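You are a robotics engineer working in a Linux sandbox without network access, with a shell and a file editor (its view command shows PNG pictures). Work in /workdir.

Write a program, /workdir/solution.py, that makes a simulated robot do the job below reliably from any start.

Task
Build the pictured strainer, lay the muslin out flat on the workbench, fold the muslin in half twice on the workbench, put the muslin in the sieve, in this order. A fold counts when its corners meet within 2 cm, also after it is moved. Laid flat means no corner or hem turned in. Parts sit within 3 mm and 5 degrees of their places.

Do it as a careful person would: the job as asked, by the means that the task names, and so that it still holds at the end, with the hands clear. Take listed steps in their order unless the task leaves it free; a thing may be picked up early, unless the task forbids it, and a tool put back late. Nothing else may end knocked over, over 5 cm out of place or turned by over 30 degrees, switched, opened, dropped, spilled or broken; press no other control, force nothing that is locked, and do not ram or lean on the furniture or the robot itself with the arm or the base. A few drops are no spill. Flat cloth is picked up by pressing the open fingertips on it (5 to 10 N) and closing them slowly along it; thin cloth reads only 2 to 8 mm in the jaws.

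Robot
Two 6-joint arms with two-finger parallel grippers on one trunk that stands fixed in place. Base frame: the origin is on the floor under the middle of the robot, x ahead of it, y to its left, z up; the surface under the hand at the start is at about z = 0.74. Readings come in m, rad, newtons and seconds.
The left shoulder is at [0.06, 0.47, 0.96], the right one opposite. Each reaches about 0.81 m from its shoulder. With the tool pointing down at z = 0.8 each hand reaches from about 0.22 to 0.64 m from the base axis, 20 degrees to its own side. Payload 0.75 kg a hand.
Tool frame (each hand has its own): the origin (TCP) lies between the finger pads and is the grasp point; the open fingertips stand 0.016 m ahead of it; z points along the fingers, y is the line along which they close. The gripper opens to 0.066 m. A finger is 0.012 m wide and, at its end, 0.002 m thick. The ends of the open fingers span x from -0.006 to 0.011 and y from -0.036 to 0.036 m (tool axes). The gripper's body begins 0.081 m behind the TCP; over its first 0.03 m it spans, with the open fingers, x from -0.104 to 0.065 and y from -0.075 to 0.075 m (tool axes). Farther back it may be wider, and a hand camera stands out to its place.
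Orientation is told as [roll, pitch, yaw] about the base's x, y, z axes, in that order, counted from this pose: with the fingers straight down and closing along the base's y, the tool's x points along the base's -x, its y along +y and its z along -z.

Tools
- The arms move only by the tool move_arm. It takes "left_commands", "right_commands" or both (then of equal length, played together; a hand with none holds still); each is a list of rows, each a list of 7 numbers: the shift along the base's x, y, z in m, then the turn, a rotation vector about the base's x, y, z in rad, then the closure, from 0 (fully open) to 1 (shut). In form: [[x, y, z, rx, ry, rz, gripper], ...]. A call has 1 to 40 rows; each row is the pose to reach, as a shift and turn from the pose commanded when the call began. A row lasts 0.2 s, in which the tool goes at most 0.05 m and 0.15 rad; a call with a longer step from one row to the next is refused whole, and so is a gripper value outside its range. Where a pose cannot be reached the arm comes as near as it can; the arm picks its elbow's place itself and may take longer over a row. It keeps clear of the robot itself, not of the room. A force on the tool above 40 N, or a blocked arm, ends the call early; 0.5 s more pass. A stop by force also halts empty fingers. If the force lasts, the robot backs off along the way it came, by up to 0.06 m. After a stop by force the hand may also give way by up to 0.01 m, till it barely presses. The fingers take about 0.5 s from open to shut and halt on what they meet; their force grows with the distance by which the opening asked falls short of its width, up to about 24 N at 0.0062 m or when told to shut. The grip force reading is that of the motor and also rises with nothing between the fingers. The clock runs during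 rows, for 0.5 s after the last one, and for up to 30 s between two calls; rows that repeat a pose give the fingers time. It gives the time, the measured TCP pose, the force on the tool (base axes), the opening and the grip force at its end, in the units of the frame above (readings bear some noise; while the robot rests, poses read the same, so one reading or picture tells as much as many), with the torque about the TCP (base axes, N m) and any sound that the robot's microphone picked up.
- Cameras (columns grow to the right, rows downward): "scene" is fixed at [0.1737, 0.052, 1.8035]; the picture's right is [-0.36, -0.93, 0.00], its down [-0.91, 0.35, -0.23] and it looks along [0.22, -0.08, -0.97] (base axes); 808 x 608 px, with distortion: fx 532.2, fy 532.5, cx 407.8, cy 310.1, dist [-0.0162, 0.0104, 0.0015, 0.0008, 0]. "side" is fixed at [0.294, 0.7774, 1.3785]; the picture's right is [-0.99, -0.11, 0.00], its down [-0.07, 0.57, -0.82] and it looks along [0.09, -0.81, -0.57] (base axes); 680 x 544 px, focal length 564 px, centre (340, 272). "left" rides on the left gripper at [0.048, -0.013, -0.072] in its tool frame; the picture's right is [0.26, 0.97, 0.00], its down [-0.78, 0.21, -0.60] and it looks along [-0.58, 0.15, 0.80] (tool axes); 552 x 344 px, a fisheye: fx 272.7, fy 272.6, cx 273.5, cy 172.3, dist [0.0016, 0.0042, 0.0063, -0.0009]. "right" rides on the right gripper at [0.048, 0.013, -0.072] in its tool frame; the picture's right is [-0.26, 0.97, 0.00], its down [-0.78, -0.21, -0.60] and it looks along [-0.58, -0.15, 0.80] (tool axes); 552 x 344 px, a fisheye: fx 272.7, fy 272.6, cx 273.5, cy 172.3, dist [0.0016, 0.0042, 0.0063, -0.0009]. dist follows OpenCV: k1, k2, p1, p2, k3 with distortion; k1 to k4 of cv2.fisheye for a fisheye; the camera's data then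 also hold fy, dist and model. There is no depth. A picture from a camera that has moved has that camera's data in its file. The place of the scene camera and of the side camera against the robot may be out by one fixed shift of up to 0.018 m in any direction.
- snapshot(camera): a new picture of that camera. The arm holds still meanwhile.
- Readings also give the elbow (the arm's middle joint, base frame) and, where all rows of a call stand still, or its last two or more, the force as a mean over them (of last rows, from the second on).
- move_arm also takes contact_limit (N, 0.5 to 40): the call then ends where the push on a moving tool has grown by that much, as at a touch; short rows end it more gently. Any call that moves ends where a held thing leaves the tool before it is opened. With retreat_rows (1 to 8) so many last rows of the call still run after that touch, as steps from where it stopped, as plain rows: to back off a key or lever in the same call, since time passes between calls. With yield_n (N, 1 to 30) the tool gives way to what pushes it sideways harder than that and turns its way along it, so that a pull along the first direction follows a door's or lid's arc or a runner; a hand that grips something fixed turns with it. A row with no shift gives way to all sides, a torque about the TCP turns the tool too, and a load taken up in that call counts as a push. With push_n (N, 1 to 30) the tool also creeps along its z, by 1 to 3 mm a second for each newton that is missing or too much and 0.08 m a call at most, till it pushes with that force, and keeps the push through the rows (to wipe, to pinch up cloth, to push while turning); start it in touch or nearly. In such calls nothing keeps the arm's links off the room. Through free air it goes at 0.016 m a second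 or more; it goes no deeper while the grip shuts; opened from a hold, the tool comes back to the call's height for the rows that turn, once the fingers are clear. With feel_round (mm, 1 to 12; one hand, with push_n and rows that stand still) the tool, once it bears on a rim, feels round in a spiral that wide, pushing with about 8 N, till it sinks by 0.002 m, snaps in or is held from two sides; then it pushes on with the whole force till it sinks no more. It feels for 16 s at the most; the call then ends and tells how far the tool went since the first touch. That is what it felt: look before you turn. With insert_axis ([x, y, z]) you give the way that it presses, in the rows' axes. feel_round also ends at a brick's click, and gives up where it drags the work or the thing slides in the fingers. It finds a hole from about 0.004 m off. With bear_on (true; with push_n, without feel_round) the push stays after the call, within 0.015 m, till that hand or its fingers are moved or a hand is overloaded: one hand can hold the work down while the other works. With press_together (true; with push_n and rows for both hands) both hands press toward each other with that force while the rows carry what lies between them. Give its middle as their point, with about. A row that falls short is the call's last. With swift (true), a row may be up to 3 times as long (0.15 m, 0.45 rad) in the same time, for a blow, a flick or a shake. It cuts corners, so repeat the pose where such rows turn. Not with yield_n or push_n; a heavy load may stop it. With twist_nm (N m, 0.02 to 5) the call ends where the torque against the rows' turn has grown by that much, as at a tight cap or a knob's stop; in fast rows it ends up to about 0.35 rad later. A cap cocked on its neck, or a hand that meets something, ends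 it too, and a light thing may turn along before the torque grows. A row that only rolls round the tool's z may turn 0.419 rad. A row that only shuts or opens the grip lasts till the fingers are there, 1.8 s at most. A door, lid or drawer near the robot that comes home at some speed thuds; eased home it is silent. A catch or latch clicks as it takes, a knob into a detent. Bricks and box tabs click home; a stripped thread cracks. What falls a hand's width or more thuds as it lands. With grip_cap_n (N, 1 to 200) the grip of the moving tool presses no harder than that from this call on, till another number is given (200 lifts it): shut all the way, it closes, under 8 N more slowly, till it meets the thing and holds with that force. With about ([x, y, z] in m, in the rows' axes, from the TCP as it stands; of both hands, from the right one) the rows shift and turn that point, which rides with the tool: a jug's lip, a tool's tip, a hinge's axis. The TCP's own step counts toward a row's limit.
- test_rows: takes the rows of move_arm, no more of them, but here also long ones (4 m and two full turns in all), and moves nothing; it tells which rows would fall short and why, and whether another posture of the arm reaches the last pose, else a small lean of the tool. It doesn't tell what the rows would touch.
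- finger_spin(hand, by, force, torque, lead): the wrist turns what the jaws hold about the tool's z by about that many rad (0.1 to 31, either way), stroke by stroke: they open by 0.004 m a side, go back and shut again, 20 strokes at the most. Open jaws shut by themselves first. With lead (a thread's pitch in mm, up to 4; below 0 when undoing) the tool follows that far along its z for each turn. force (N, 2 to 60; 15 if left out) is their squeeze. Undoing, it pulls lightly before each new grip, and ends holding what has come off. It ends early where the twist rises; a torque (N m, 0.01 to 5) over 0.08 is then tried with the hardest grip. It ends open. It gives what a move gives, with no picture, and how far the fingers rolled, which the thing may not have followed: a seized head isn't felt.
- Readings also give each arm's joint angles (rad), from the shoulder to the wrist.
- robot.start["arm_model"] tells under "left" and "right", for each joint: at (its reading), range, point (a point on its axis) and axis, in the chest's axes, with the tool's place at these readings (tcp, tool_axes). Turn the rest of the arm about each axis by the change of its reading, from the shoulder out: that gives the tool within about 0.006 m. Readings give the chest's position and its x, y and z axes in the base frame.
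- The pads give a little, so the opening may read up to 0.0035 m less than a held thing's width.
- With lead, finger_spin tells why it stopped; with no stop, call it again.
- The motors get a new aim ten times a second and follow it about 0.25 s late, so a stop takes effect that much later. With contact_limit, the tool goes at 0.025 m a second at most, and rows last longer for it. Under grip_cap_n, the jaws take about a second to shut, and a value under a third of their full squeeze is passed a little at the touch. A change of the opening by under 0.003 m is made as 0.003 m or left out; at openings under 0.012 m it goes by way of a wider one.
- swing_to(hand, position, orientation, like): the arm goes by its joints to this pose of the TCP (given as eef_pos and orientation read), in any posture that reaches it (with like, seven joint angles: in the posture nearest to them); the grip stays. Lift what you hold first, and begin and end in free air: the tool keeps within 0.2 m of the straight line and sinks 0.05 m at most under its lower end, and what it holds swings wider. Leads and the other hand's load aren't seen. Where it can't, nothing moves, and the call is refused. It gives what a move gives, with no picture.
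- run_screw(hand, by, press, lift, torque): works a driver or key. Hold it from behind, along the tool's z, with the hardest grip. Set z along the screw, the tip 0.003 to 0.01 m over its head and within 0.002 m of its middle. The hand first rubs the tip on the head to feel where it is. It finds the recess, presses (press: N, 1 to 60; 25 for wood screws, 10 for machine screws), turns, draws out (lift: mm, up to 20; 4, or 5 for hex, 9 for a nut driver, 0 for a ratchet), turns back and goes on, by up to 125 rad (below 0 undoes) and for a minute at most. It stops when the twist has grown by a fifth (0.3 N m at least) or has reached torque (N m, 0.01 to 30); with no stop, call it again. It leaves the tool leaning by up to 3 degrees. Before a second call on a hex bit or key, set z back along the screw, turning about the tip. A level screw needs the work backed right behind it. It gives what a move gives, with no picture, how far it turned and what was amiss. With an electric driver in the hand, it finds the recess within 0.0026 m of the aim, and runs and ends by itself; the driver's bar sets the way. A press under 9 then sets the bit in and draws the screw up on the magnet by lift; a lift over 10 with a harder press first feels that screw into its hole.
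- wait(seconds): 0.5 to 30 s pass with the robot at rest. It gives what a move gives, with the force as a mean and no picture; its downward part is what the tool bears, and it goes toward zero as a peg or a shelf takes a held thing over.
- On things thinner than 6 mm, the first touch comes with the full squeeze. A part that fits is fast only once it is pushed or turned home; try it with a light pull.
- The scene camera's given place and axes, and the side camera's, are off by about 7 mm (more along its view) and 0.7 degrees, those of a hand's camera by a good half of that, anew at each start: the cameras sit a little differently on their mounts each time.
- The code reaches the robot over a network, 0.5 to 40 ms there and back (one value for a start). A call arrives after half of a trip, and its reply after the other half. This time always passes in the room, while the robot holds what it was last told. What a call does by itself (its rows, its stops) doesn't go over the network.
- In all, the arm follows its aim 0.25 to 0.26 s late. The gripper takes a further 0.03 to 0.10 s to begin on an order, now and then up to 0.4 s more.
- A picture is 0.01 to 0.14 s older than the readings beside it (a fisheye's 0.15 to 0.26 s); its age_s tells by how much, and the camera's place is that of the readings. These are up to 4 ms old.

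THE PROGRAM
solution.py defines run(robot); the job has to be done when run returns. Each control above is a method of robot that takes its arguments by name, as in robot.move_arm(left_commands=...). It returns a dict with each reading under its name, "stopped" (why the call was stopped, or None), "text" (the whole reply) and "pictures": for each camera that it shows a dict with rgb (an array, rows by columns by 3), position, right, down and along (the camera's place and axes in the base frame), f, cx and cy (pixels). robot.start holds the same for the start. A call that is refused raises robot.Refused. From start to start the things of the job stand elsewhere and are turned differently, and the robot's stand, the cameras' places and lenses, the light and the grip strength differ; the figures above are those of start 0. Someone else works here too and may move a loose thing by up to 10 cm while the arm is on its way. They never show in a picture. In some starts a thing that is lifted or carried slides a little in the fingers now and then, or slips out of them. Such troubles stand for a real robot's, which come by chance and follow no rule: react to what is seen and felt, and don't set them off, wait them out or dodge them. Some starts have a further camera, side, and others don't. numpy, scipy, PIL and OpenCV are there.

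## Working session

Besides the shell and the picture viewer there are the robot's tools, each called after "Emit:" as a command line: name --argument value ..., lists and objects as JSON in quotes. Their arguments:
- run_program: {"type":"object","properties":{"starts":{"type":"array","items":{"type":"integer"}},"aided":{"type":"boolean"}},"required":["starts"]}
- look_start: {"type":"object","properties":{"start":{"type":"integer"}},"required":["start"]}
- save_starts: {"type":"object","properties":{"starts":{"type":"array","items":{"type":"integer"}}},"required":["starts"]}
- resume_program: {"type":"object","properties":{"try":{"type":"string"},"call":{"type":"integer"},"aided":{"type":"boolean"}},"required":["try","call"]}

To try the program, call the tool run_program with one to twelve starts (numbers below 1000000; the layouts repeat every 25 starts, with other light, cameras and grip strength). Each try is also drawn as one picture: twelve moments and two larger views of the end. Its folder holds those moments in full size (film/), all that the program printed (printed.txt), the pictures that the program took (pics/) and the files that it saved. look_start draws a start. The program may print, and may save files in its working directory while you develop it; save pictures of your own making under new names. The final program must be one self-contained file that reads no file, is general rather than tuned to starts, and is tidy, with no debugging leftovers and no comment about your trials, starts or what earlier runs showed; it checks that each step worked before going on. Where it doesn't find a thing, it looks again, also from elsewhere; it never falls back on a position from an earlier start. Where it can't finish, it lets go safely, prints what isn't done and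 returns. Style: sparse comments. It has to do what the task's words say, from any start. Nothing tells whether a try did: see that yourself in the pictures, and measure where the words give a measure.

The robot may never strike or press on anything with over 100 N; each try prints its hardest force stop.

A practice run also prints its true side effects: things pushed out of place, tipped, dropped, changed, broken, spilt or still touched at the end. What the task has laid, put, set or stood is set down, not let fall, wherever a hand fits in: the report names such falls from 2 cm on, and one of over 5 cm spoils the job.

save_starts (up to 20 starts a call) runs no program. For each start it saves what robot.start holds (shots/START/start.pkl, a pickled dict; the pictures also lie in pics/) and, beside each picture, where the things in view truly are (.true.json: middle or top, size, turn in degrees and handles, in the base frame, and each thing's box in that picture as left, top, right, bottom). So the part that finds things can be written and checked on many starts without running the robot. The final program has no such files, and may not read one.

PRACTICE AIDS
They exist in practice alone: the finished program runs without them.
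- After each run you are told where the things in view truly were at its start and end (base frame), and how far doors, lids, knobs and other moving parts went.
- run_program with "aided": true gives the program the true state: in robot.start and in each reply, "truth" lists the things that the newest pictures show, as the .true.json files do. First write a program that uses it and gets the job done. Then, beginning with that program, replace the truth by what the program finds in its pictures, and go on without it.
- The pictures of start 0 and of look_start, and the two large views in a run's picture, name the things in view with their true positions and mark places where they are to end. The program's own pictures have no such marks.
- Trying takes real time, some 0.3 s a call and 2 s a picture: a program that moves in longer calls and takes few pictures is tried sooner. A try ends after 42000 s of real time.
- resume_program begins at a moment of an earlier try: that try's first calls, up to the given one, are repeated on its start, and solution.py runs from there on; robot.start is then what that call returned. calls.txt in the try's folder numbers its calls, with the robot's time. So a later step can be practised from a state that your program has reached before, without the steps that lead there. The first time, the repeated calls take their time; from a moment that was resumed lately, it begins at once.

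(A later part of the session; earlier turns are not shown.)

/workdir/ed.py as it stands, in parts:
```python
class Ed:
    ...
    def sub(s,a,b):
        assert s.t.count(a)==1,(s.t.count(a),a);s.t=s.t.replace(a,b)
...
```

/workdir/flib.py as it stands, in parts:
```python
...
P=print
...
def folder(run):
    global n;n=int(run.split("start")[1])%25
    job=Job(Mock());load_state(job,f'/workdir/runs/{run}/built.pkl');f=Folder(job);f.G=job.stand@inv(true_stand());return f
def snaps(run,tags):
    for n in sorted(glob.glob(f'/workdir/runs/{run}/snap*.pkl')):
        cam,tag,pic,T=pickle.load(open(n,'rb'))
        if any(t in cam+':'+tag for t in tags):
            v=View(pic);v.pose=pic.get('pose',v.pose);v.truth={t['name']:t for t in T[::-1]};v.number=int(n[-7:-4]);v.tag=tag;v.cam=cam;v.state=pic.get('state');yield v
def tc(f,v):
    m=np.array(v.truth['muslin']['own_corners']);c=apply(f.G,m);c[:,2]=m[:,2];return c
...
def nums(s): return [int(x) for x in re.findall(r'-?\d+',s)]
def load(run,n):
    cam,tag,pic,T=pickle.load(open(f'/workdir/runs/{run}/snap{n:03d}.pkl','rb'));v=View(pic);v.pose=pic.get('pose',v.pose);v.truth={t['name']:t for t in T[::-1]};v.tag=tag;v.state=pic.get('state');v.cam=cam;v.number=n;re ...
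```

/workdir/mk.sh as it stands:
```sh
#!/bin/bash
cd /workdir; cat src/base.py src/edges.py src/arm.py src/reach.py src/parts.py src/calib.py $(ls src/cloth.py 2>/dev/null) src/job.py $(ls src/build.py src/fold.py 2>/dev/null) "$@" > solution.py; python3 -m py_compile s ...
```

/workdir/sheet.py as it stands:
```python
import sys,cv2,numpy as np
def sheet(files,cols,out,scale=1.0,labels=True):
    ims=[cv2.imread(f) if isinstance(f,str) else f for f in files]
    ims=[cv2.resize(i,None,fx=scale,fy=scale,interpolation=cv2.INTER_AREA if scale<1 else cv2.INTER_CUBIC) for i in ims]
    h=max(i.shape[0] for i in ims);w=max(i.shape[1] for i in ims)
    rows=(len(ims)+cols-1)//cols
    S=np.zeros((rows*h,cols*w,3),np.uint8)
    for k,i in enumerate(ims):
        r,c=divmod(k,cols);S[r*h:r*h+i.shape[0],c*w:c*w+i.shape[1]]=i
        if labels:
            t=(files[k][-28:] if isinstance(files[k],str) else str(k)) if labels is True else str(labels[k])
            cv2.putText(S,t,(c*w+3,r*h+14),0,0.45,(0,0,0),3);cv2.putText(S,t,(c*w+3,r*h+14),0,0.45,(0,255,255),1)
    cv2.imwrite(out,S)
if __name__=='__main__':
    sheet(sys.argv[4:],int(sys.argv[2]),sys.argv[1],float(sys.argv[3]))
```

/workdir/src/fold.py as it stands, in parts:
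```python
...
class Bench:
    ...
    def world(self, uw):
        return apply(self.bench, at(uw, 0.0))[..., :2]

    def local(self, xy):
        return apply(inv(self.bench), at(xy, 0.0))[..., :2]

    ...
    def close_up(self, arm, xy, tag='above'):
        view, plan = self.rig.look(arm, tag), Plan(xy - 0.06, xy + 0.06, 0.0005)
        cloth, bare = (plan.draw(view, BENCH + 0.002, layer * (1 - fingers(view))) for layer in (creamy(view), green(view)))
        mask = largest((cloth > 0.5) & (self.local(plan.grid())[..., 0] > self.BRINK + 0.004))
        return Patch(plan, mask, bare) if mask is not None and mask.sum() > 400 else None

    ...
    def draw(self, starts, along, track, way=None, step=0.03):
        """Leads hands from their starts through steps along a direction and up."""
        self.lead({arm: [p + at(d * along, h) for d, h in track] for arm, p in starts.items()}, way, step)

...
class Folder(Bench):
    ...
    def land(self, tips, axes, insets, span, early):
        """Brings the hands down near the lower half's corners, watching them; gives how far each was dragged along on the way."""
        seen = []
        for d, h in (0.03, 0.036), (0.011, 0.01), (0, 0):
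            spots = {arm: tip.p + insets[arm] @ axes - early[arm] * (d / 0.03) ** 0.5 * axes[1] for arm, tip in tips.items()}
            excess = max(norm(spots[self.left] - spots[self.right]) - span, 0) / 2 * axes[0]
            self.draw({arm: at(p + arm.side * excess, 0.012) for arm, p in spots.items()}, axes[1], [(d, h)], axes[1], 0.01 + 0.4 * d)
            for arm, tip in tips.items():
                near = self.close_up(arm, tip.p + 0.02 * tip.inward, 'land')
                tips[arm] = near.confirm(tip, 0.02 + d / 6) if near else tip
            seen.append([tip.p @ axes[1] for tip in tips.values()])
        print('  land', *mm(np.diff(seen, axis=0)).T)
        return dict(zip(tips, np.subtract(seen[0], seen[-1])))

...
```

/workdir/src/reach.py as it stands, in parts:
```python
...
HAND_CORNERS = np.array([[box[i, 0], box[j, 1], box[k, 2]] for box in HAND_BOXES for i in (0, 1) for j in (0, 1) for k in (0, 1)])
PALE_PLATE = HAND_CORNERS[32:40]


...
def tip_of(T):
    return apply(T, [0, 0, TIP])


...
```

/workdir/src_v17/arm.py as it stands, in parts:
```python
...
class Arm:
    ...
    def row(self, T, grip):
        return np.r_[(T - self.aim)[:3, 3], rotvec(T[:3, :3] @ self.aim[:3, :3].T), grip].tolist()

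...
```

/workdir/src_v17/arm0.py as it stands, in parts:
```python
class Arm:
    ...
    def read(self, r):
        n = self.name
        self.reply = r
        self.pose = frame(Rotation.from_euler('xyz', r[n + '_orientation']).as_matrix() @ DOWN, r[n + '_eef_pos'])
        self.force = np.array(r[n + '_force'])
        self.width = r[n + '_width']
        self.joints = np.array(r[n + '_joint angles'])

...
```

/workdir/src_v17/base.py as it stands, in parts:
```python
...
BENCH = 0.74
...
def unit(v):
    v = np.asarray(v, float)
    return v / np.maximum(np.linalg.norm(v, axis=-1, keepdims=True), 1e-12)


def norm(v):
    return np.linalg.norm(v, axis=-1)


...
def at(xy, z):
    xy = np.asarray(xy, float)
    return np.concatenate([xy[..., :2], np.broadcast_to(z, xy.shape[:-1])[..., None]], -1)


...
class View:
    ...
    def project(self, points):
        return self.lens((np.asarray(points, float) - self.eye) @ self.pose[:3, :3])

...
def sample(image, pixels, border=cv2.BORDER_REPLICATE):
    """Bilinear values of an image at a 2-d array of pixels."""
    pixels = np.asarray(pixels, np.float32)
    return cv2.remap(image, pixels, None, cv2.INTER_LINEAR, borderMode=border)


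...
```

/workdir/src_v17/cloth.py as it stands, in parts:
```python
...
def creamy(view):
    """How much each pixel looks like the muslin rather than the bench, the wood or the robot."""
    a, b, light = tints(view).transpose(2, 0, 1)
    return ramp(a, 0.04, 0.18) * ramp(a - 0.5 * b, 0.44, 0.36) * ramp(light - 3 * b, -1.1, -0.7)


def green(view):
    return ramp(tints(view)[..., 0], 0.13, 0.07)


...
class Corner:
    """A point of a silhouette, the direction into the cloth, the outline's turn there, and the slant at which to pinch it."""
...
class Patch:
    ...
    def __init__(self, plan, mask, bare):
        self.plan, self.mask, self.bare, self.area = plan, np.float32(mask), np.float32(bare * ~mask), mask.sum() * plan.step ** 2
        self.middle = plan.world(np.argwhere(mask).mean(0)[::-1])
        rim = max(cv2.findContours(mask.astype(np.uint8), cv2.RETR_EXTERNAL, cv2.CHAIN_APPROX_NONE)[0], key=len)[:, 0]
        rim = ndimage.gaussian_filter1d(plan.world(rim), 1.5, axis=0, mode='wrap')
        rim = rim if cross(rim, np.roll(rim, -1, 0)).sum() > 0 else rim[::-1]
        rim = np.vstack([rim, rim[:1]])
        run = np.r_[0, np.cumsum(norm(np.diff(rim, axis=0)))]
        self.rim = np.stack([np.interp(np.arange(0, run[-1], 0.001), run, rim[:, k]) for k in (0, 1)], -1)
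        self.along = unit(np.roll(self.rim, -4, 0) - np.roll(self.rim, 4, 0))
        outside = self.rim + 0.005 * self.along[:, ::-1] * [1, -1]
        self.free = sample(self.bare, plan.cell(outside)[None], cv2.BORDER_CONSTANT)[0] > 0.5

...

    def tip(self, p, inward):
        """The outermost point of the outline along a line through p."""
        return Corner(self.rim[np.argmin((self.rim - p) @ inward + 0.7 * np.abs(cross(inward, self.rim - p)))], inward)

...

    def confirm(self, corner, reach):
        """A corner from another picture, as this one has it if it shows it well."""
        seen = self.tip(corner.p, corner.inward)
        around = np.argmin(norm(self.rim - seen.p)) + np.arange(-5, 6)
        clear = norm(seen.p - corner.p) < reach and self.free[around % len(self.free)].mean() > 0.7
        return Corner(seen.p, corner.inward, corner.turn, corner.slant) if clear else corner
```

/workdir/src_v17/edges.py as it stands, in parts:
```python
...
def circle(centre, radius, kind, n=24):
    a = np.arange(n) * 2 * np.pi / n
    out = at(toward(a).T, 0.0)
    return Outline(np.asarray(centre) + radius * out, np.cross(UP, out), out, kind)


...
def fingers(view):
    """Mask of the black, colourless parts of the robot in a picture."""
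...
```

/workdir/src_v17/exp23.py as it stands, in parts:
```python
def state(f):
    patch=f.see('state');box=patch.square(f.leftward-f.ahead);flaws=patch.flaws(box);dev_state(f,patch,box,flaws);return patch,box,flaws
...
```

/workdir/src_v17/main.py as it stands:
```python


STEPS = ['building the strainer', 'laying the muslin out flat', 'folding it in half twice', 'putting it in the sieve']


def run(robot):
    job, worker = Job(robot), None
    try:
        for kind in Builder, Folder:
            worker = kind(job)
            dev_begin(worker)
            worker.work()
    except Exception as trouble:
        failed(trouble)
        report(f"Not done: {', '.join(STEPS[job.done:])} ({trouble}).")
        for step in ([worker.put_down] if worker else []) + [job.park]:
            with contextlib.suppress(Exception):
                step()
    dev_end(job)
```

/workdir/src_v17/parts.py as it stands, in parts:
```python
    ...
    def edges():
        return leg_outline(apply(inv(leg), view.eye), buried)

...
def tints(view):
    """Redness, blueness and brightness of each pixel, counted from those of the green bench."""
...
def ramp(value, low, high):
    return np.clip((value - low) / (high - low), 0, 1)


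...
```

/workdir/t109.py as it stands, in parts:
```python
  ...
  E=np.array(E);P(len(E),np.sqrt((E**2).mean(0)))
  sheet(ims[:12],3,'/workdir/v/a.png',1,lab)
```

View /workdir/v/a.png

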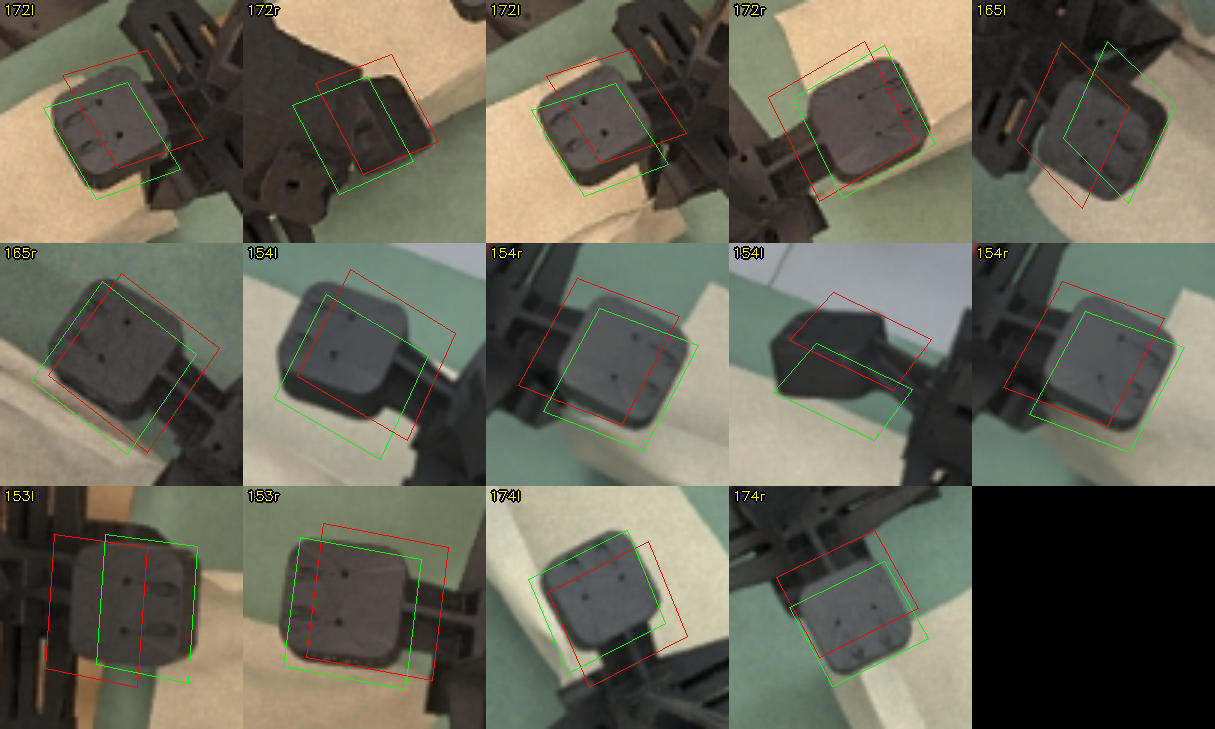

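```bash
cd /workdir && cat > e3.py <<'EOF'
from ed import *
with Ed('reach.py') as e:
    e.sub("PALE_PLATE = HAND_CORNERS[32:40]\n", "PALE_PLATE = np.array([[x, y, -0.108] for x in (-0.109, -0.06) for y in (-0.025, 0.025)])\n")
EOF
python3 e3.py; ./mk.sh src/dev.py src/main.py; sed -i 's/sheet(ims\[:12\]/sheet(ims[-12:]/' t109.py; python3 t109.py
```

```text
153 204 [-28  -4  -2  16   0   1] [-28  -4  -2  16   0   1]
154 97 [12 -2  7 -2  3 27] [12 -2  7 -2  3  0]
154 98 [11 -1  6 -2  1 26] [ 9 -1  6 -2  1  0]
154 99 [12 -1  6 -1  1 26] [ 9 -2  6 -1  1  0]
154 100 [11 -1  7 -2  0 25] [ 8 -2  7 -2  1  0]
154 101 [11 -1  6 -3  0 25] [10 -1  6 -3  0  0]
154 152 [ 34 -13   4   1  10  21] [ 34 -13   5   0  11   0]
154 153 [ 31 -14   4   0   5  22] [ 31 -14   4   1   5   0]
154 154 [ 24 -13   6   0   6  25] [ 24 -13   6   0   6   0]
154 155 [ 23 -14   6  -1   9  25] [ 22 -14   6  -1   9   0]
154 156 [ 22 -13   6   0   6  25] [ 22 -14   6  -1   6   0]
154 180 [18 -8  4 -1  0 28] [18 -8  5 -2  0  0]
154 181 [22 -9  3  0  0 26] [22 -9  4  0  0  0]
154 182 [23 -8  3  0  0 25] [23 -8  3  0  0  0]
154 183 [21 -8  4  0  8 24] [21 -8  3  0  8  0]
154 184 [22 -7  3  0  7 24] [22 -7  3  0  7  0]
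165 96 [ 2  8 -2  1  8  0] [ 2  8 -2  1  1  0]
165 97 [ 1  5 -2  1 19  0] [ 1  5 -2  1  1  0]
172 98 [  6 -18   5 -15  20   0] [2 3 5 3 1 0]
172 99 [ 1  3  6  1 24  0] [  5 -12   6 -10   8   0]
172 100 [ 1  2  7  1 21  0] [1 3 7 2 0 0]
172 101 [  6 -29   5 -26  14   0] [  6 -10   5  -7   7   0]
172 142 [  5 -57  37 -46  40   0] [-10  -2  35  -9  23  26]
172 143 [-1  1 24 -1 16 20] [ 1  3 24  2  3 21]
172 144 [ -6   0  21 -15  17   9] [ -5   0  21 -15  17   9]
172 170 [ 3  5  3  3 12  1] [11  5  3  3 13  0]
172 171 [ 3  6  3  3 24  1] [3 6 3 2 0 0]
172 172 [ 3  6  3  3 16  0] [3 5 4 3 0 0]
174 145 [ 3  8  2  0  1 10] [4 8 2 0 1 0]
174 192 [ 9 13  4  2 10 14] [ 9 13  4  2 10 14]
103 [[ 9.  8.  6.  7.  9. 11.]
 [ 9.  5.  6.  4.  7.  6.]]
```

View /workdir/v/a.png

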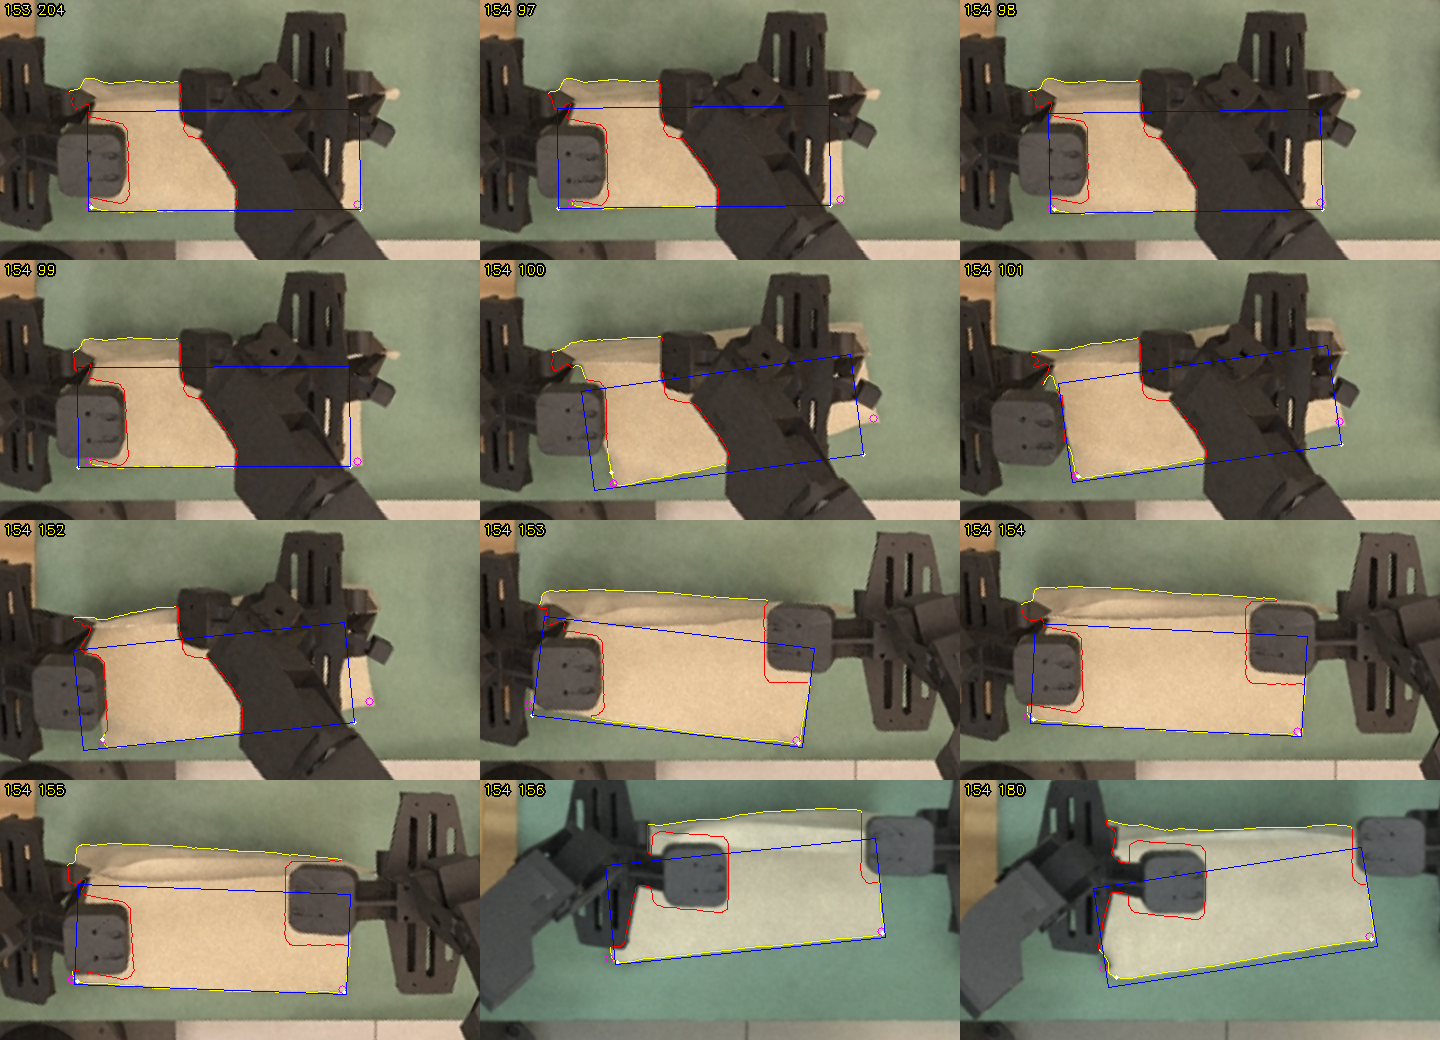

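```bash
cd /workdir && cat > t111.py <<'EOF'
from flib import *
ims=[];lab=[]
for d in sorted(glob.glob('runs/084_start*')):
    r=d[5:];L=[l.strip() for l in open(d+'/log.txt')];f=folder(r)
    s=next(s for s in L if s.startswith('RAW1'));k=nums(s[4:])[-1]
    for j in (6,4,2):
        h=load(r,k-j)
        if 'muslin' not in h.truth: ims.append(np.zeros((220,220,3),np.uint8));lab.append('');continue
        c=tc(f,h);tip=tip_of(h.state['left']['pose']);two=c[np.argsort(norm(c-tip))[:2]];b=two[np.argmin(two[:,2])]
        o=f.local(b[:2]);u,w=np.mgrid[.07:-.04:-.0005,.04:-.07:-.0005];W=f.world(o+np.stack([u,w],-1));im=sample(h.rgb,h.project(at(W,BENCH+.002)))[...,::-1].copy()[:220,:220]
        def px(c): a,b=f.local(c[:2])-o;return int((.04-b)*2000),int((.07-a)*2000)
        cv2.circle(im,px(b),3,(255,0,255),1);cv2.circle(im,px(tip),3,(0,255,255),1)
        ims.append(im);lab.append(r[9:]+' %d'%(k-j))
sheet(ims,6,'/workdir/v/a.png',1,lab)
EOF
python3 t111.py
```

```text
(no output)
```

View /workdir/v/a.png

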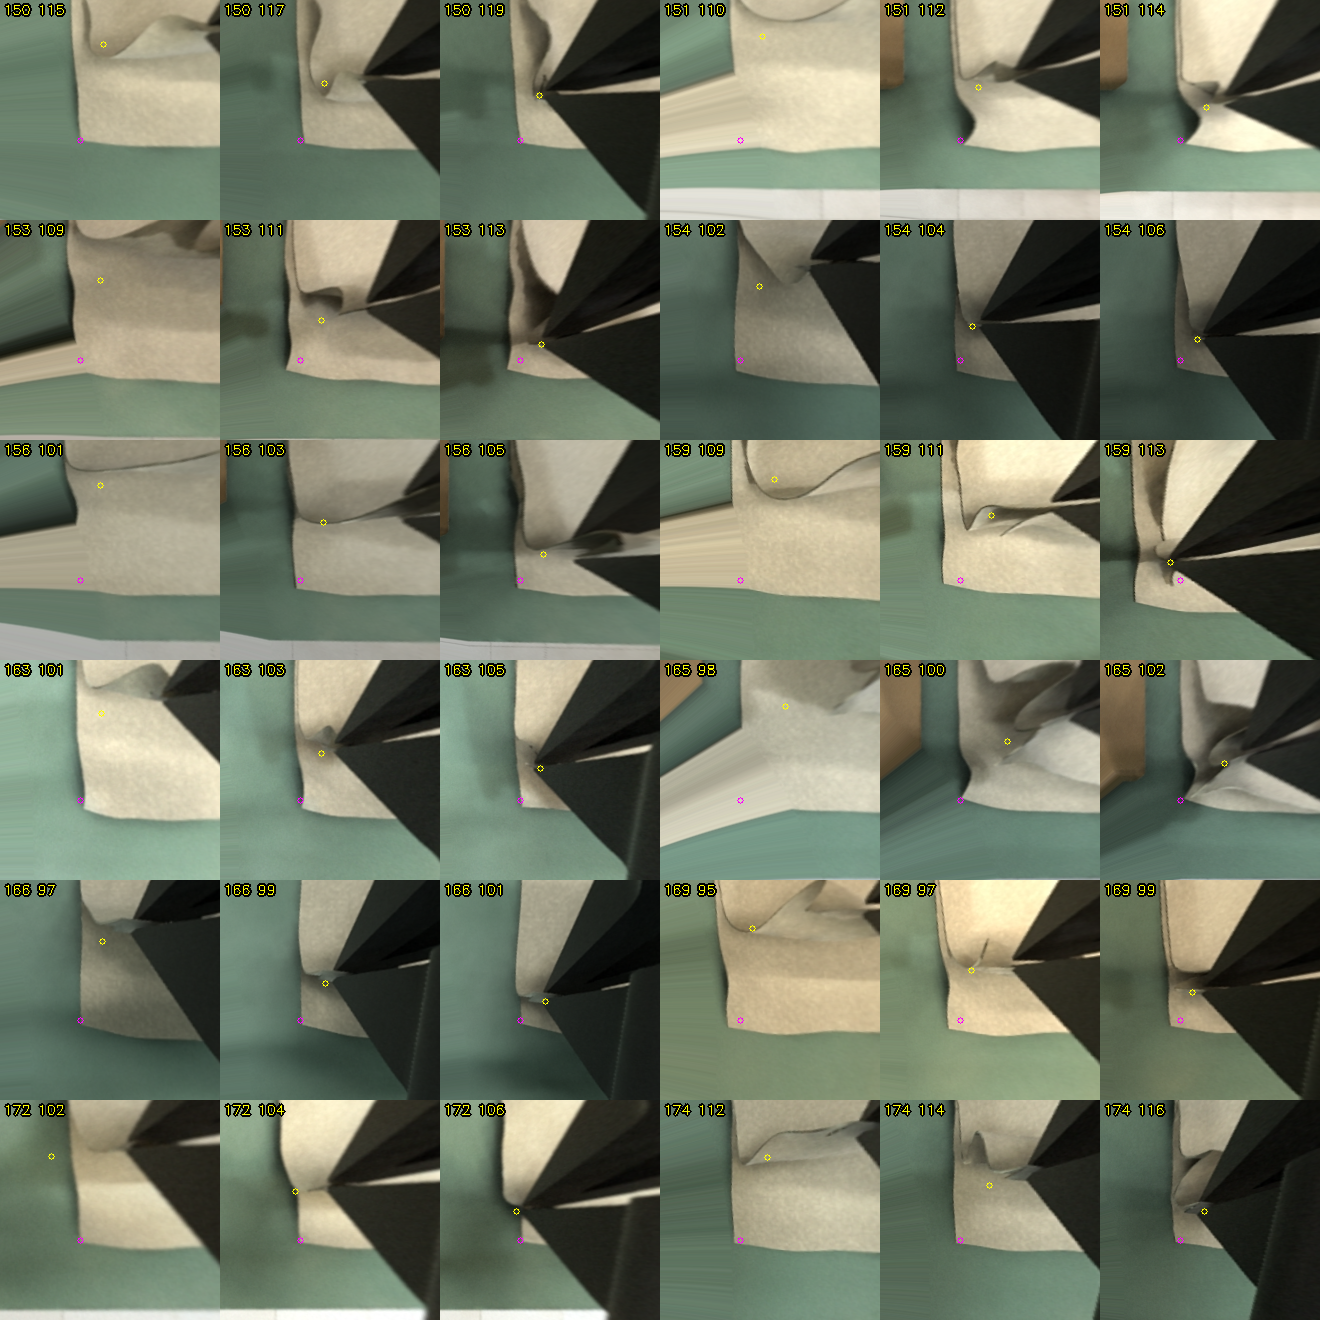

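```bash
cd /workdir && sed -n '/^def tints/,/^$/p;/^def fingers/,/^$/p' src/*.py | head -40; sed -n '/^class Plan/,/^$/p' src/base.py;  sed -n '/    def draw/,/^$/p' src/base.py
cat > t112.py <<'EOF'
from flib import *
ims=[];lab=[]
for r,k in [(154,102),(154,104),(166,97),(166,99),(165,100),(153,113),(156,103),(151,112)]:
        r='084_start%d'%r;f=folder(r);h=load(r,k)
        c=tc(f,h);tip=tip_of(h.state['left']['pose']);two=c[np.argsort(norm(c-tip))[:2]];b=two[np.argmin(two[:,2])]
        o=f.local(b[:2]);u,w=np.mgrid[.07:-.04:-.0005,.04:-.07:-.0005];W=f.world(o+np.stack([u,w],-1));pix=h.project(at(W,BENCH+.002))[:220,:220]
        a,b,l=tints(h).transpose(2,0,1)
        ims+=[sample(h.rgb,pix)[...,::-1].copy(),np.uint8(255*np.stack([sample(np.float32(x),pix) for x in (fingers(h),green(h),creamy(h))],-1)),np.uint8(255*np.stack([sample(np.float32(x),pix) for x in (ramp(a,.04,.18),ramp(l-3*b,-1.1,-.7),ramp(l-3*b,-2,-1.6))],-1))]
        lab+=[r[9:]+' %d'%k,'','']
        t=sample(np.float32(tints(h)),pix);P(r,k,t[125:133,86:94].mean((0,1)).round(2),t[150:160,55:70].mean((0,1)).round(2),t[120:130,200:210].mean((0,1)).round(2))
sheet(ims,6,'/workdir/v/a.png',1,lab)
EOF
python3 t112.py
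```

```text
def fingers(view):
    """Mask of the black, colourless parts of the robot in a picture."""
    rgb = cv2.GaussianBlur(view.rgb, (0, 0), 1.0).astype(np.float32)
    top = rgb.max(-1)
    dark = ((top < 85) & (rgb[..., 0] - rgb[..., 2] < 4 + 0.12 * top)).astype(np.uint8)
    labels, n = ndimage.label(cv2.morphologyEx(dark, cv2.MORPH_OPEN, np.ones((3, 3), np.uint8)))
    big = np.bincount(labels.ravel()) > 2500
    big[0] = False
    return cv2.dilate(big[labels].astype(np.uint8), np.ones((9, 9), np.uint8))

def tints(view):
    """Redness, blueness and brightness of each pixel, counted from those of the green bench."""
    if not hasattr(view, 'tint'):
        log = np.log(cv2.GaussianBlur(view.rgb.astype(np.float32), (0, 0), 0.8) + 8)
        t = np.dstack([log[..., 0] - log[..., 1], log[..., 2] - log[..., 1], log[..., 1]])
        green = t[(t[..., 0] + t[..., 1] < -0.17) & (t[..., 0] < -0.05) & (t[..., 1] < 0.05) & (t[..., 2] > 4.0)]
        green = green if len(green) > 500 else np.float32([[-0.2, -0.14, 5.0]])
        view.tint = t - np.median(green[green[:, 0] < np.percentile(green[:, 0], 5) + 0.13], 0)
    return view.tint

class Plan:
    """A raster over a level plane; rows run along -x and columns along -y."""

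    def draw(self, view, z, image=None):
        image = view.rgb if image is None else image
        return sample(image, view.project(at(self.grid(), z)), cv2.BORDER_CONSTANT)
084_start154 102 [ 0.23 -0.03  0.07] [-0.01 -0.   -0.42] [ 0.17 -0.02 -1.38]
084_start154 104 [ 0.23 -0.03  0.01] [-0.01 -0.   -0.38] [ 0.16 -0.06 -1.45]
084_start166 97 [ 0.2  -0.04 -0.21] [-0.02 -0.   -0.34] [ 0.1   0.01 -1.34]
084_start166 99 [ 0.22 -0.04 -0.04] [-0.02 -0.   -0.25] [ 0.1  -0.01 -1.07]
084_start165 100 [0.2  0.01 0.17] [-0.01  0.01 -0.11] [0.21 0.01 0.29]
084_start153 113 [0.21 0.01 0.15] [ 0.    0.   -0.14] [ 0.1  -0.02 -1.26]
084_start156 103 [0.22 0.01 0.39] [-0.01 -0.    0.02] [0.21 0.04 0.48]
084_start151 112 [ 0.07 -0.03 -0.78] [-0.02 -0.    0.08] [0.21 0.03 0.53]
```

View /workdir/v/a.png

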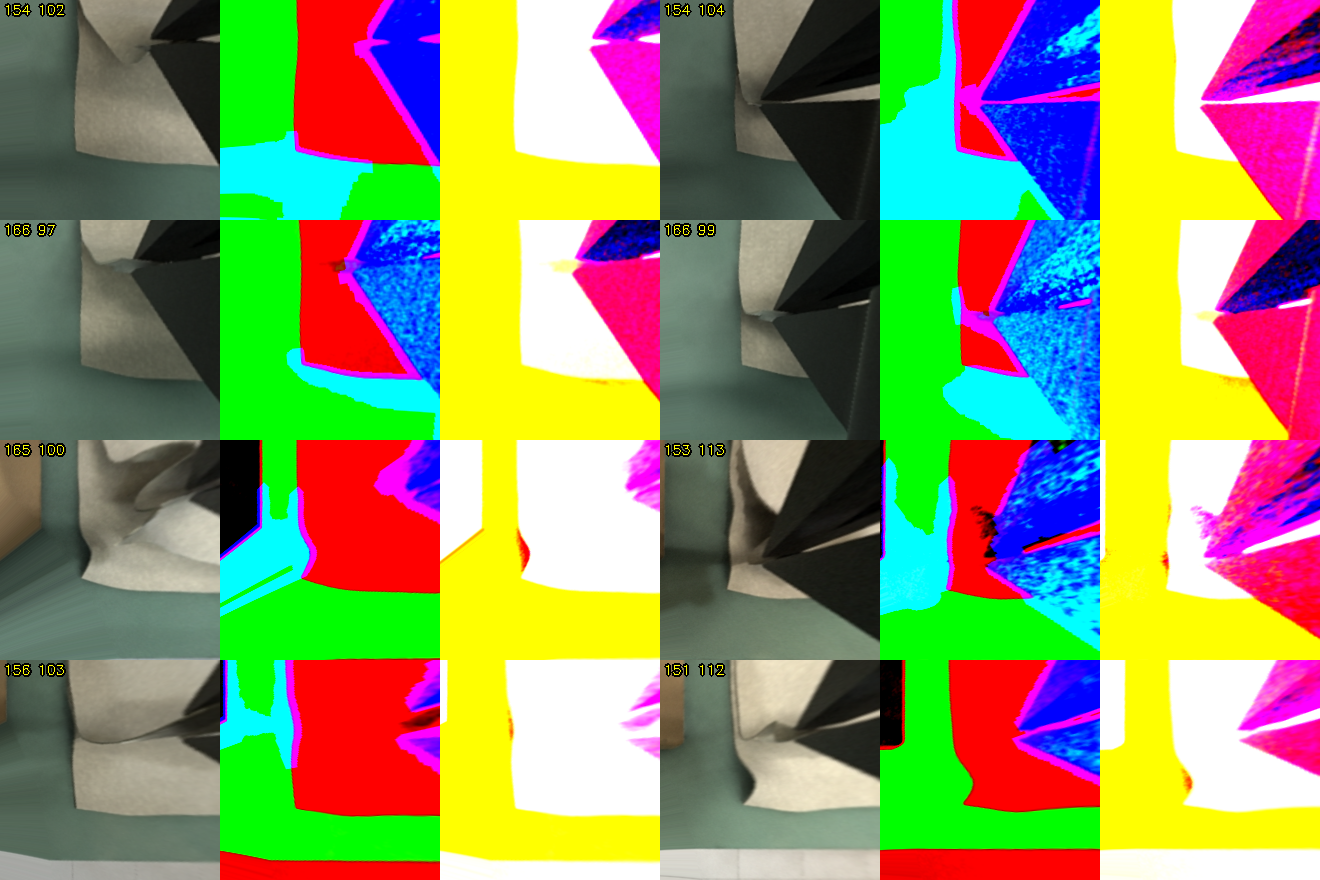

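```bash
cd /workdir && grep -n "fingers(" src/{base,edges,arm,reach,parts,calib,cloth,job,build,fold}.py | cut -c1-170; cat > e3.py <<'EOF'
from ed import *
with Ed('parts.py' if 'def fingers' in open('src/parts.py').read() else 'calib.py' if 'def fingers' in open('src/calib.py').read() else 'edges.py' if 'def fingers' in open('src/edges.py').read() else 'base.py') as e:
    e.sub("def fingers(view):","def fingers(view, among=True):")
    e.sub("dark = ((top < 85) & (","dark = (among & (top < 85) & (")
with Ed('fold.py') as e:
    e.sub("""        cloth, bare = (plan.draw(view, BENCH + 0.002, layer * (1 - fingers(view))) for layer in (creamy(view), green(view)))
""","""        redness, _, light = cv2.GaussianBlur(tints(view), (0, 0), 1.5).transpose(2, 0, 1)
        clear = 1 - fingers(view, (redness > 0.06) | (light < -1))
        cloth, bare = (plan.draw(view, BENCH + 0.002, layer * clear) for layer in (creamy(view), green(view)))
""")
EOF
python3 e3.py; ./mk.sh src/dev.py src/main.py
cat > t113.py <<'EOF'
from flib import *
import flib
new=flib.fingers
def old(view,among=True): return new(view)
R=[];ims=[];lab=[]
for d in sorted(glob.glob('runs/084_start*')):
    r=d[5:];f=folder(r)
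    for h in snaps(r,[':land',':above']):
        if 'muslin' not in h.truth: continue
        c=tc(f,h);tip=tip_of(h.state[h.cam]['pose']);near_=c[norm((c-tip)[:,:2])<.075]
        if not len(near_) or len(near_)>2: continue
        b=near_[np.argmin(near_[:,2])][:2];a=f.left if h.cam=='left' else f.right
        t=Corner(b,unit(f.ahead-a.side*f.leftward))
        if h.tag=='above':
            if h.truth['muslin']['lies_open']<.9: continue
            t=Corner(b,unit(c[:,:2].mean(0)-b))
        f.rig.look=lambda *a,h=h:h;row=[]
        for fn in (old,new):
            flib.fingers=fn;near=f.close_up(a,b+.02*t.inward);t2=near.confirm(t,.03) if near else t
            row.append((f.local(t2.p)-f.local(b))*1000*[1,a.side] if t2 is not t else [np.nan]*2)
        R.append((h.cam+h.tag,np.array(row)))
        if (np.isnan(row[1][0]) and not np.isnan(row[0][0])) or norm(np.array(row[1])-[-2,2])>9:
            o=f.local(b[:2]);u,w=np.mgrid[.07:-.04:-.0005,.055:-.055:-.0005];W=f.world(o+np.stack([u,w],-1));im=sample(h.rgb,h.project(at(W,BENCH+.002)))[...,::-1].copy()[:220,:220]
            def px(c): a,b=f.local(c[:2])-o;return int((.055-b)*2000),int((.07-a)*2000)
            for p,fr in zip(near.rim,near.free): cv2.circle(im,px(p),0,(0,255,255) if fr else (0,0,255),-1)
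            cv2.circle(im,px(b),3,(255,0,255),1);cv2.circle(im,px(t2.p),3,(255,255,255),1);ims.append(im);lab.append(r[9:]+' %d'%h.number+h.cam[0]+h.tag)
for k in sorted({k for k,_ in R}):
    X=np.array([x for n,x in R if n==k]);P(k,len(X),*[(int((~np.isnan(X[:,j,0])).sum()),np.nanmedian(X[:,j],0).round(1),np.nanstd(X[:,j],0).round(1)) for j in (0,1)])
P(len(ims));sheet(ims[:36],6,'/workdir/v/a.png',1,lab)
EOF
time python3 t113.py
```

```text
src/edges.py:169:def fingers(view):
src/parts.py:78:    hidden, mid, top = fingers(view), frame(np.eye(3), pivot * UP), frame(np.eye(3), LEG_BODY * UP)
src/calib.py:34:    hidden, first = fingers(view), inv(view.pose) @ pose
src/calib.py:43:def see_fingers(views, arm):
src/calib.py:80:        found = match(view, T, outline, 1.5, fingers(view))
src/calib.py:91:            fits.append((np.sum(np.abs(misfit(view, T, match(view, T, STAND_EDGES, 1.5, fingers(view)))) < 0.7) / len(STAND_EDGES), T))
src/calib.py:127:        tips = see_fingers(views[::2], arm)
src/build.py:156:        hidden = cover(view, leg_hull(arm.pose @ held), fingers(view))
src/build.py:170:        return self.see_socket(view, corner, cover(view, leg_hull(arm.pose @ held), fingers(view)), 0.012)
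src/build.py:182:            ring, sure = self.see_ring(view, floor, cover(view, leg_hull(now), fingers(view)), 0.005)
src/build.py:209:        return self.see_ring(view, apply(arm.pose, floor), cover(view, leg_hull(arm.pose @ held), fingers(view)), 0.005)[1] > 0.65
src/build.py:316:        masks = [fingers(view) for view in views]
src/build.py:354:            new, seen = self.see_sieve(view, sieve, [(0.012, 0.001), (0.012, 0.001), FIXED, FIXED, FIXED, (0.036, 0.006)], LEVEL, fingers(view))
src/fold.py:165:        cloth, bare = (plan.draw(view, BENCH + 0.002, layer * (1 - fingers(view))) for layer in (creamy(view), green(view)))
leftabove 48 (44, array([-0.7,  0.8]), array([4.1, 4.1])) (47, array([-0.8,  0.6]), array([4.1, 4.3]))
leftland 135 (77, array([-1.4, -0.6]), array([2.8, 3.4])) (108, array([-1.8, -0.3]), array([3.2, 3.9]))
rightabove 52 (52, array([-0.5, -0.4]), array([2.8, 2.8])) (52, array([-0.6, -0.4]), array([2.8, 2.8]))
rightland 156 (111, array([-1.5, -0.1]), array([2. , 1.4])) (123, array([-1.4, -0.2]), array([2. , 1.4]))
24
real	0m28.187s
user	0m24.538s
sys	0m1.733s
```

View /workdir/v/a.png

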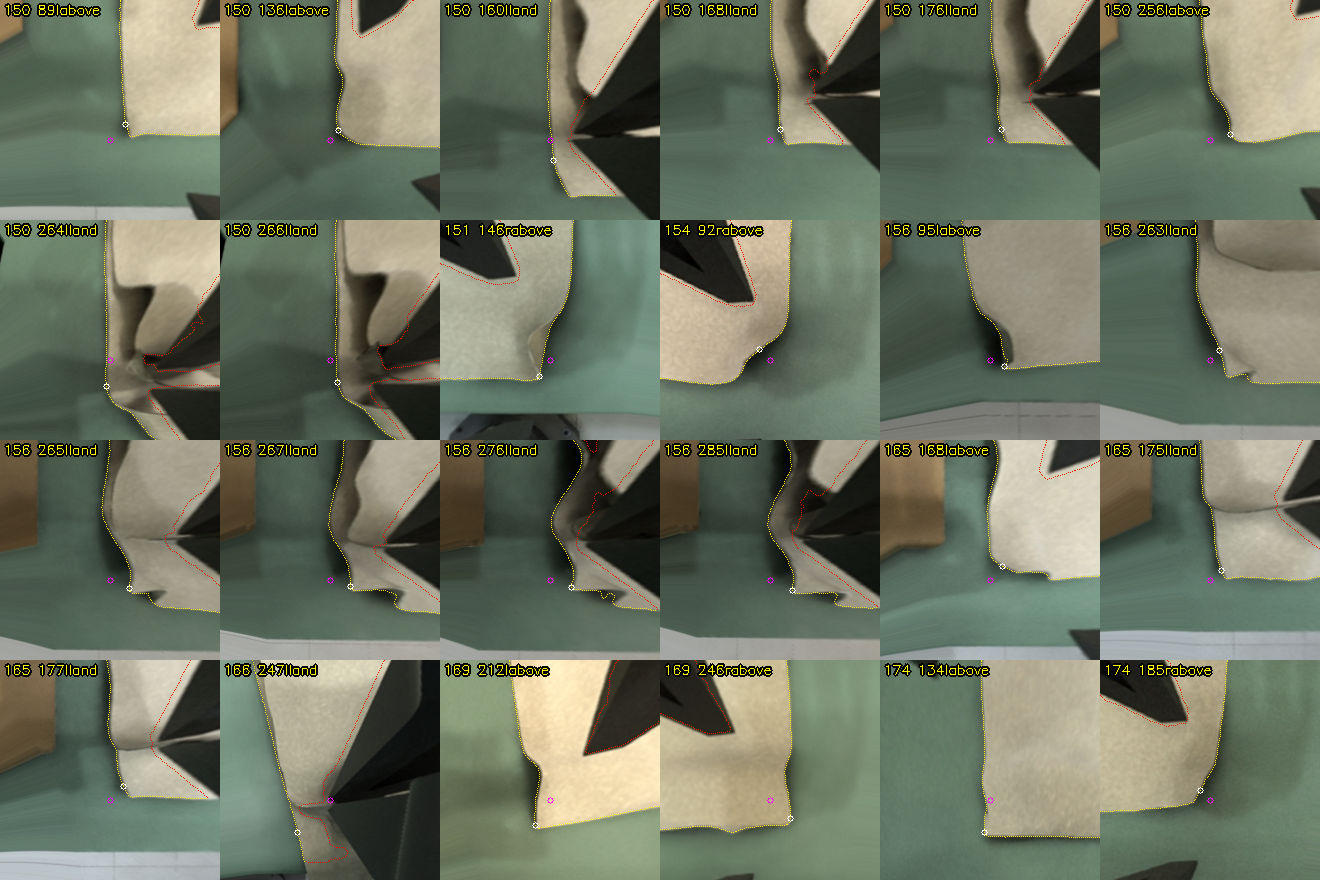

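```bash
cd /workdir && cat > e3.py <<'EOF'
from ed import *
with Ed('cloth.py') as e:
    e.sub("outside = self.rim + 0.005 * self.along","outside = self.rim + 5 * plan.step * self.along")
    e.sub("""    def tip(self, p, inward):
        \"\"\"The outermost point of the outline along a line through p.\"\"\"""","""    def tip(self, p, inward, pull=0.7):
        \"\"\"The outermost point of the outline, pulled toward a line through p.\"\"\"""")
    e.sub("@ inward + 0.7 * np.abs","@ inward + pull * np.abs")
    e.sub("def confirm(self, corner, reach):","def confirm(self, corner, reach, pull=0.7):")
    e.sub("self.tip(corner.p, corner.inward)","self.tip(corner.p, corner.inward, pull)")
with Ed('fold.py') as e:
    e.sub("near.confirm(tip, 0.02 + d / 6)","near.confirm(tip, 0.038 if d else 0.02, 0.35)")
EOF
python3 e3.py; ./mk.sh src/dev.py src/main.py; sed -i 's/near.confirm(t,.03)/near.confirm(t,.03,.35 if h.tag=="land" else .7)/' t113.py; python3 t113.py; python3 t108.py 084 | cut -c1-130
```

```text
leftabove 48 (44, array([-0.7,  0.8]), array([4.1, 4.1])) (47, array([-0.8,  0.6]), array([4.1, 4.3]))
leftland 135 (82, array([-1.8, -0.7]), array([3. , 3.6])) (114, array([-1.9, -0.5]), array([3.9, 4. ]))
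rightabove 52 (52, array([-0.5, -0.4]), array([2.8, 2.8])) (52, array([-0.6, -0.4]), array([2.8, 2.8]))
rightland 156 (114, array([-2.1, -0.1]), array([2.3, 1.6])) (125, array([-1.9, -0.1]), array([2.4, 1.5]))
28
150 121 H0 l2.0  seen 1,0    0,2    0,0    hand [28 12] 11 top-hand [  1 -15] 12 yaw -97 W 124 r1 -19
150 178 H0 l8.2  seen 2,3    2,3    5,6    hand [23 14] 14 top-hand [-1 -8] 6 yaw -93 W 135 r1 2
150 268 H0 l8.3  seen 1,1    1,0    2,2    hand [40  9] 9 top-hand [ 11 -20] 12 yaw -97 W 120 r1 24
151 116 H0 l2.1  seen -      -1,2   -1,3   hand [19 12] 13 top-hand [ -1 -14] 17 yaw -85 W 127 r1 9
151 161 H1 l2.1  seen -      0,2    1,2    hand [22 15] 8 top-hand [ -5 -25] 7 yaw -79 W 130 r1 -2
153 115 H0 l1.7  seen -      -5,-6  -5,-5  hand [14  9] 9 top-hand [ 3 -1] 15 yaw -82 W 128 r1 -4
153 213 H0 l1.7  seen -      -4,-4  -4,-4  hand [13  3] 13 top-hand [4 1] 17 yaw -85 W 132 r1 6
154 108 H0 l1.8  seen -4,-2  -      -2,-2  hand [10  8] 14 top-hand [  4 -10] 14 yaw -92 W 121 r1 -7
154 163 H0 l2.1  seen -6,-6  -5,-6  -      hand [15  8] 9 top-hand [ 4 -6] 29 yaw -93 W 115 r1 0
154 191 H0 l1.8  seen -3,-3  -2,-2  -2,-2  hand [2 8] 14 top-hand [ 5 -7] 25 yaw -92 W 119 r1 -11
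156 107 H0 l7.2  seen -      -2,-3  -2,-2  hand [20 13] 15 top-hand [  1 -12] 21 yaw -91 W 128 r1 -3
156 142 H0 l1.9  seen -      -3,-2  -3,-3  hand [16  9] 16 top-hand [  2 -15] 11 yaw -92 W 127 r1 -1
156 169 H0 l1.6  seen -3,-3  -3,-2  -1,0   hand [23  2] 14 top-hand [  0 -12] 17 yaw -85 W 134 r1 2
159 115 H1 l1.6  seen -      -2,-3  -3,-3  hand [22 14] 7 top-hand [-9  4] 1 yaw -92 W 114 r1 8
159 199 H0 l1.6  seen -3,-2  -2,-2  -2,-3  hand [14 15] 16 top-hand [  4 -10] 22 yaw -99 W 111 r1 -20
159 227 H1 l1.6  seen -      -3,-2  -2,-2  hand [22 14] 23 top-hand [-6 -7] 16 yaw -109 W 116 r1 13
159 254 H0 l1.6  seen -2,-2  -1,0   1,2    hand [24  5] 11 top-hand [ 1 -3] 8 yaw -95 W 122 r1 5
163 107 H0 l1.9  seen -3,2   -3,1   -2,1   hand [21 11] 5 top-hand [  4 -14] 8 yaw -96 W 134 r1 12
163 192 H0 l2.0  seen -4,4   -3,2   -1,1   hand [18 16] 6 top-hand [ 4 -9] 11 yaw -97 W 133 r1 10
165 104 H1 l1.8  seen -      1,1    2,2    hand [26 21] 14 top-hand [-21 -27] 9 yaw -71 W 124 r1 -9
165 179 H0 l8.4  seen -      5,6    7,7    hand [25 15] 14 top-hand [-4 -8] 23 yaw -83 W 132 r1 6
166 103 H0 l1.8  seen 1,1    -      -      hand [12 13] 11 top-hand [  2 -12] 9 yaw -94 W 122 r1 -2
166 128 H0 l1.8  seen -1,1   -1,0   -      hand [20  7] 8 top-hand [ 2 -6] 10 yaw -91 W 134 r1 4
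166 249 H0 l1.6  seen -3,1   -3,0   -      hand [40 20] 7 top-hand [ 4 -1] 1 yaw -106 W 140 r1 39
169 101 H0 l1.8  seen -3,-4  -4,-4  -3,-4  hand [13  5] 12 top-hand [ 2 -4] 10 yaw -96 W 118 r1 -2
169 128 H0 l1.8  seen -3,-3  -2,-2  -3,-4  hand [16  9] 11 top-hand [2 1] 9 yaw -95 W 122 r1 -2
169 155 H0 l2.1  seen -3,-4  -2,-4  -3,-6  hand [17  9] 11 top-hand [ 3 -5] 9 yaw -98 W 123 r1 -4
169 194 H0 l2.1  seen -3,-3  -4,-4  -2,-3  hand [12  9] 14 top-hand [ 2 -1] 16 yaw -93 W 121 r1 0
169 231 H0 l2.1  seen -      -2,-5  -2,-3  hand [22 15] 15 top-hand [  5 -20] 13 yaw -101 W 120 r1 5
169 256 H0 l2.3  seen -2,-4  -3,-6  -2,-5  hand [14 14] 16 top-hand [  3 -15] 20 yaw -96 W 122 r1 -1
172 108 H0 l1.8  seen 0,0    0,0    -      hand [14 -3] 12 top-hand [  2 -11] 16 yaw -96 W 122 r1 -7
172 151 H0 l1.6  seen 0,0    2,2    1,2    hand [25 11] 12 top-hand [ 1 -8] 8 yaw -101 W 129 r1 5
172 179 H0 l2.1  seen 0,0    0,1    2,2    hand [25  9] 10 top-hand [  1 -14] 28 yaw -94 W 137 r1 7
174 118 H0 l2.2  seen -2,-1  -1,-2  -1,-2  hand [23 16] 6 top-hand [  1 -12] 4 yaw -97 W 122 r1 4
174 153 H0 l2.2  seen -      1,2    1,1    hand [17 22] 13 top-hand [ 0 10] 23 yaw -97 W 123 r1 -1
174 201 H0 l1.9  seen -2,1   -2,-1  0,0    hand [22  8] 9 top-hand [ 0 -8] 7 yaw -92 W 136 r1 10
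174 240 H0 l2.2  seen -      -1,-1  -1,0   hand [20 12] 24 top-hand [ 2 -7] 26 yaw -98 W 127 r1 0
```

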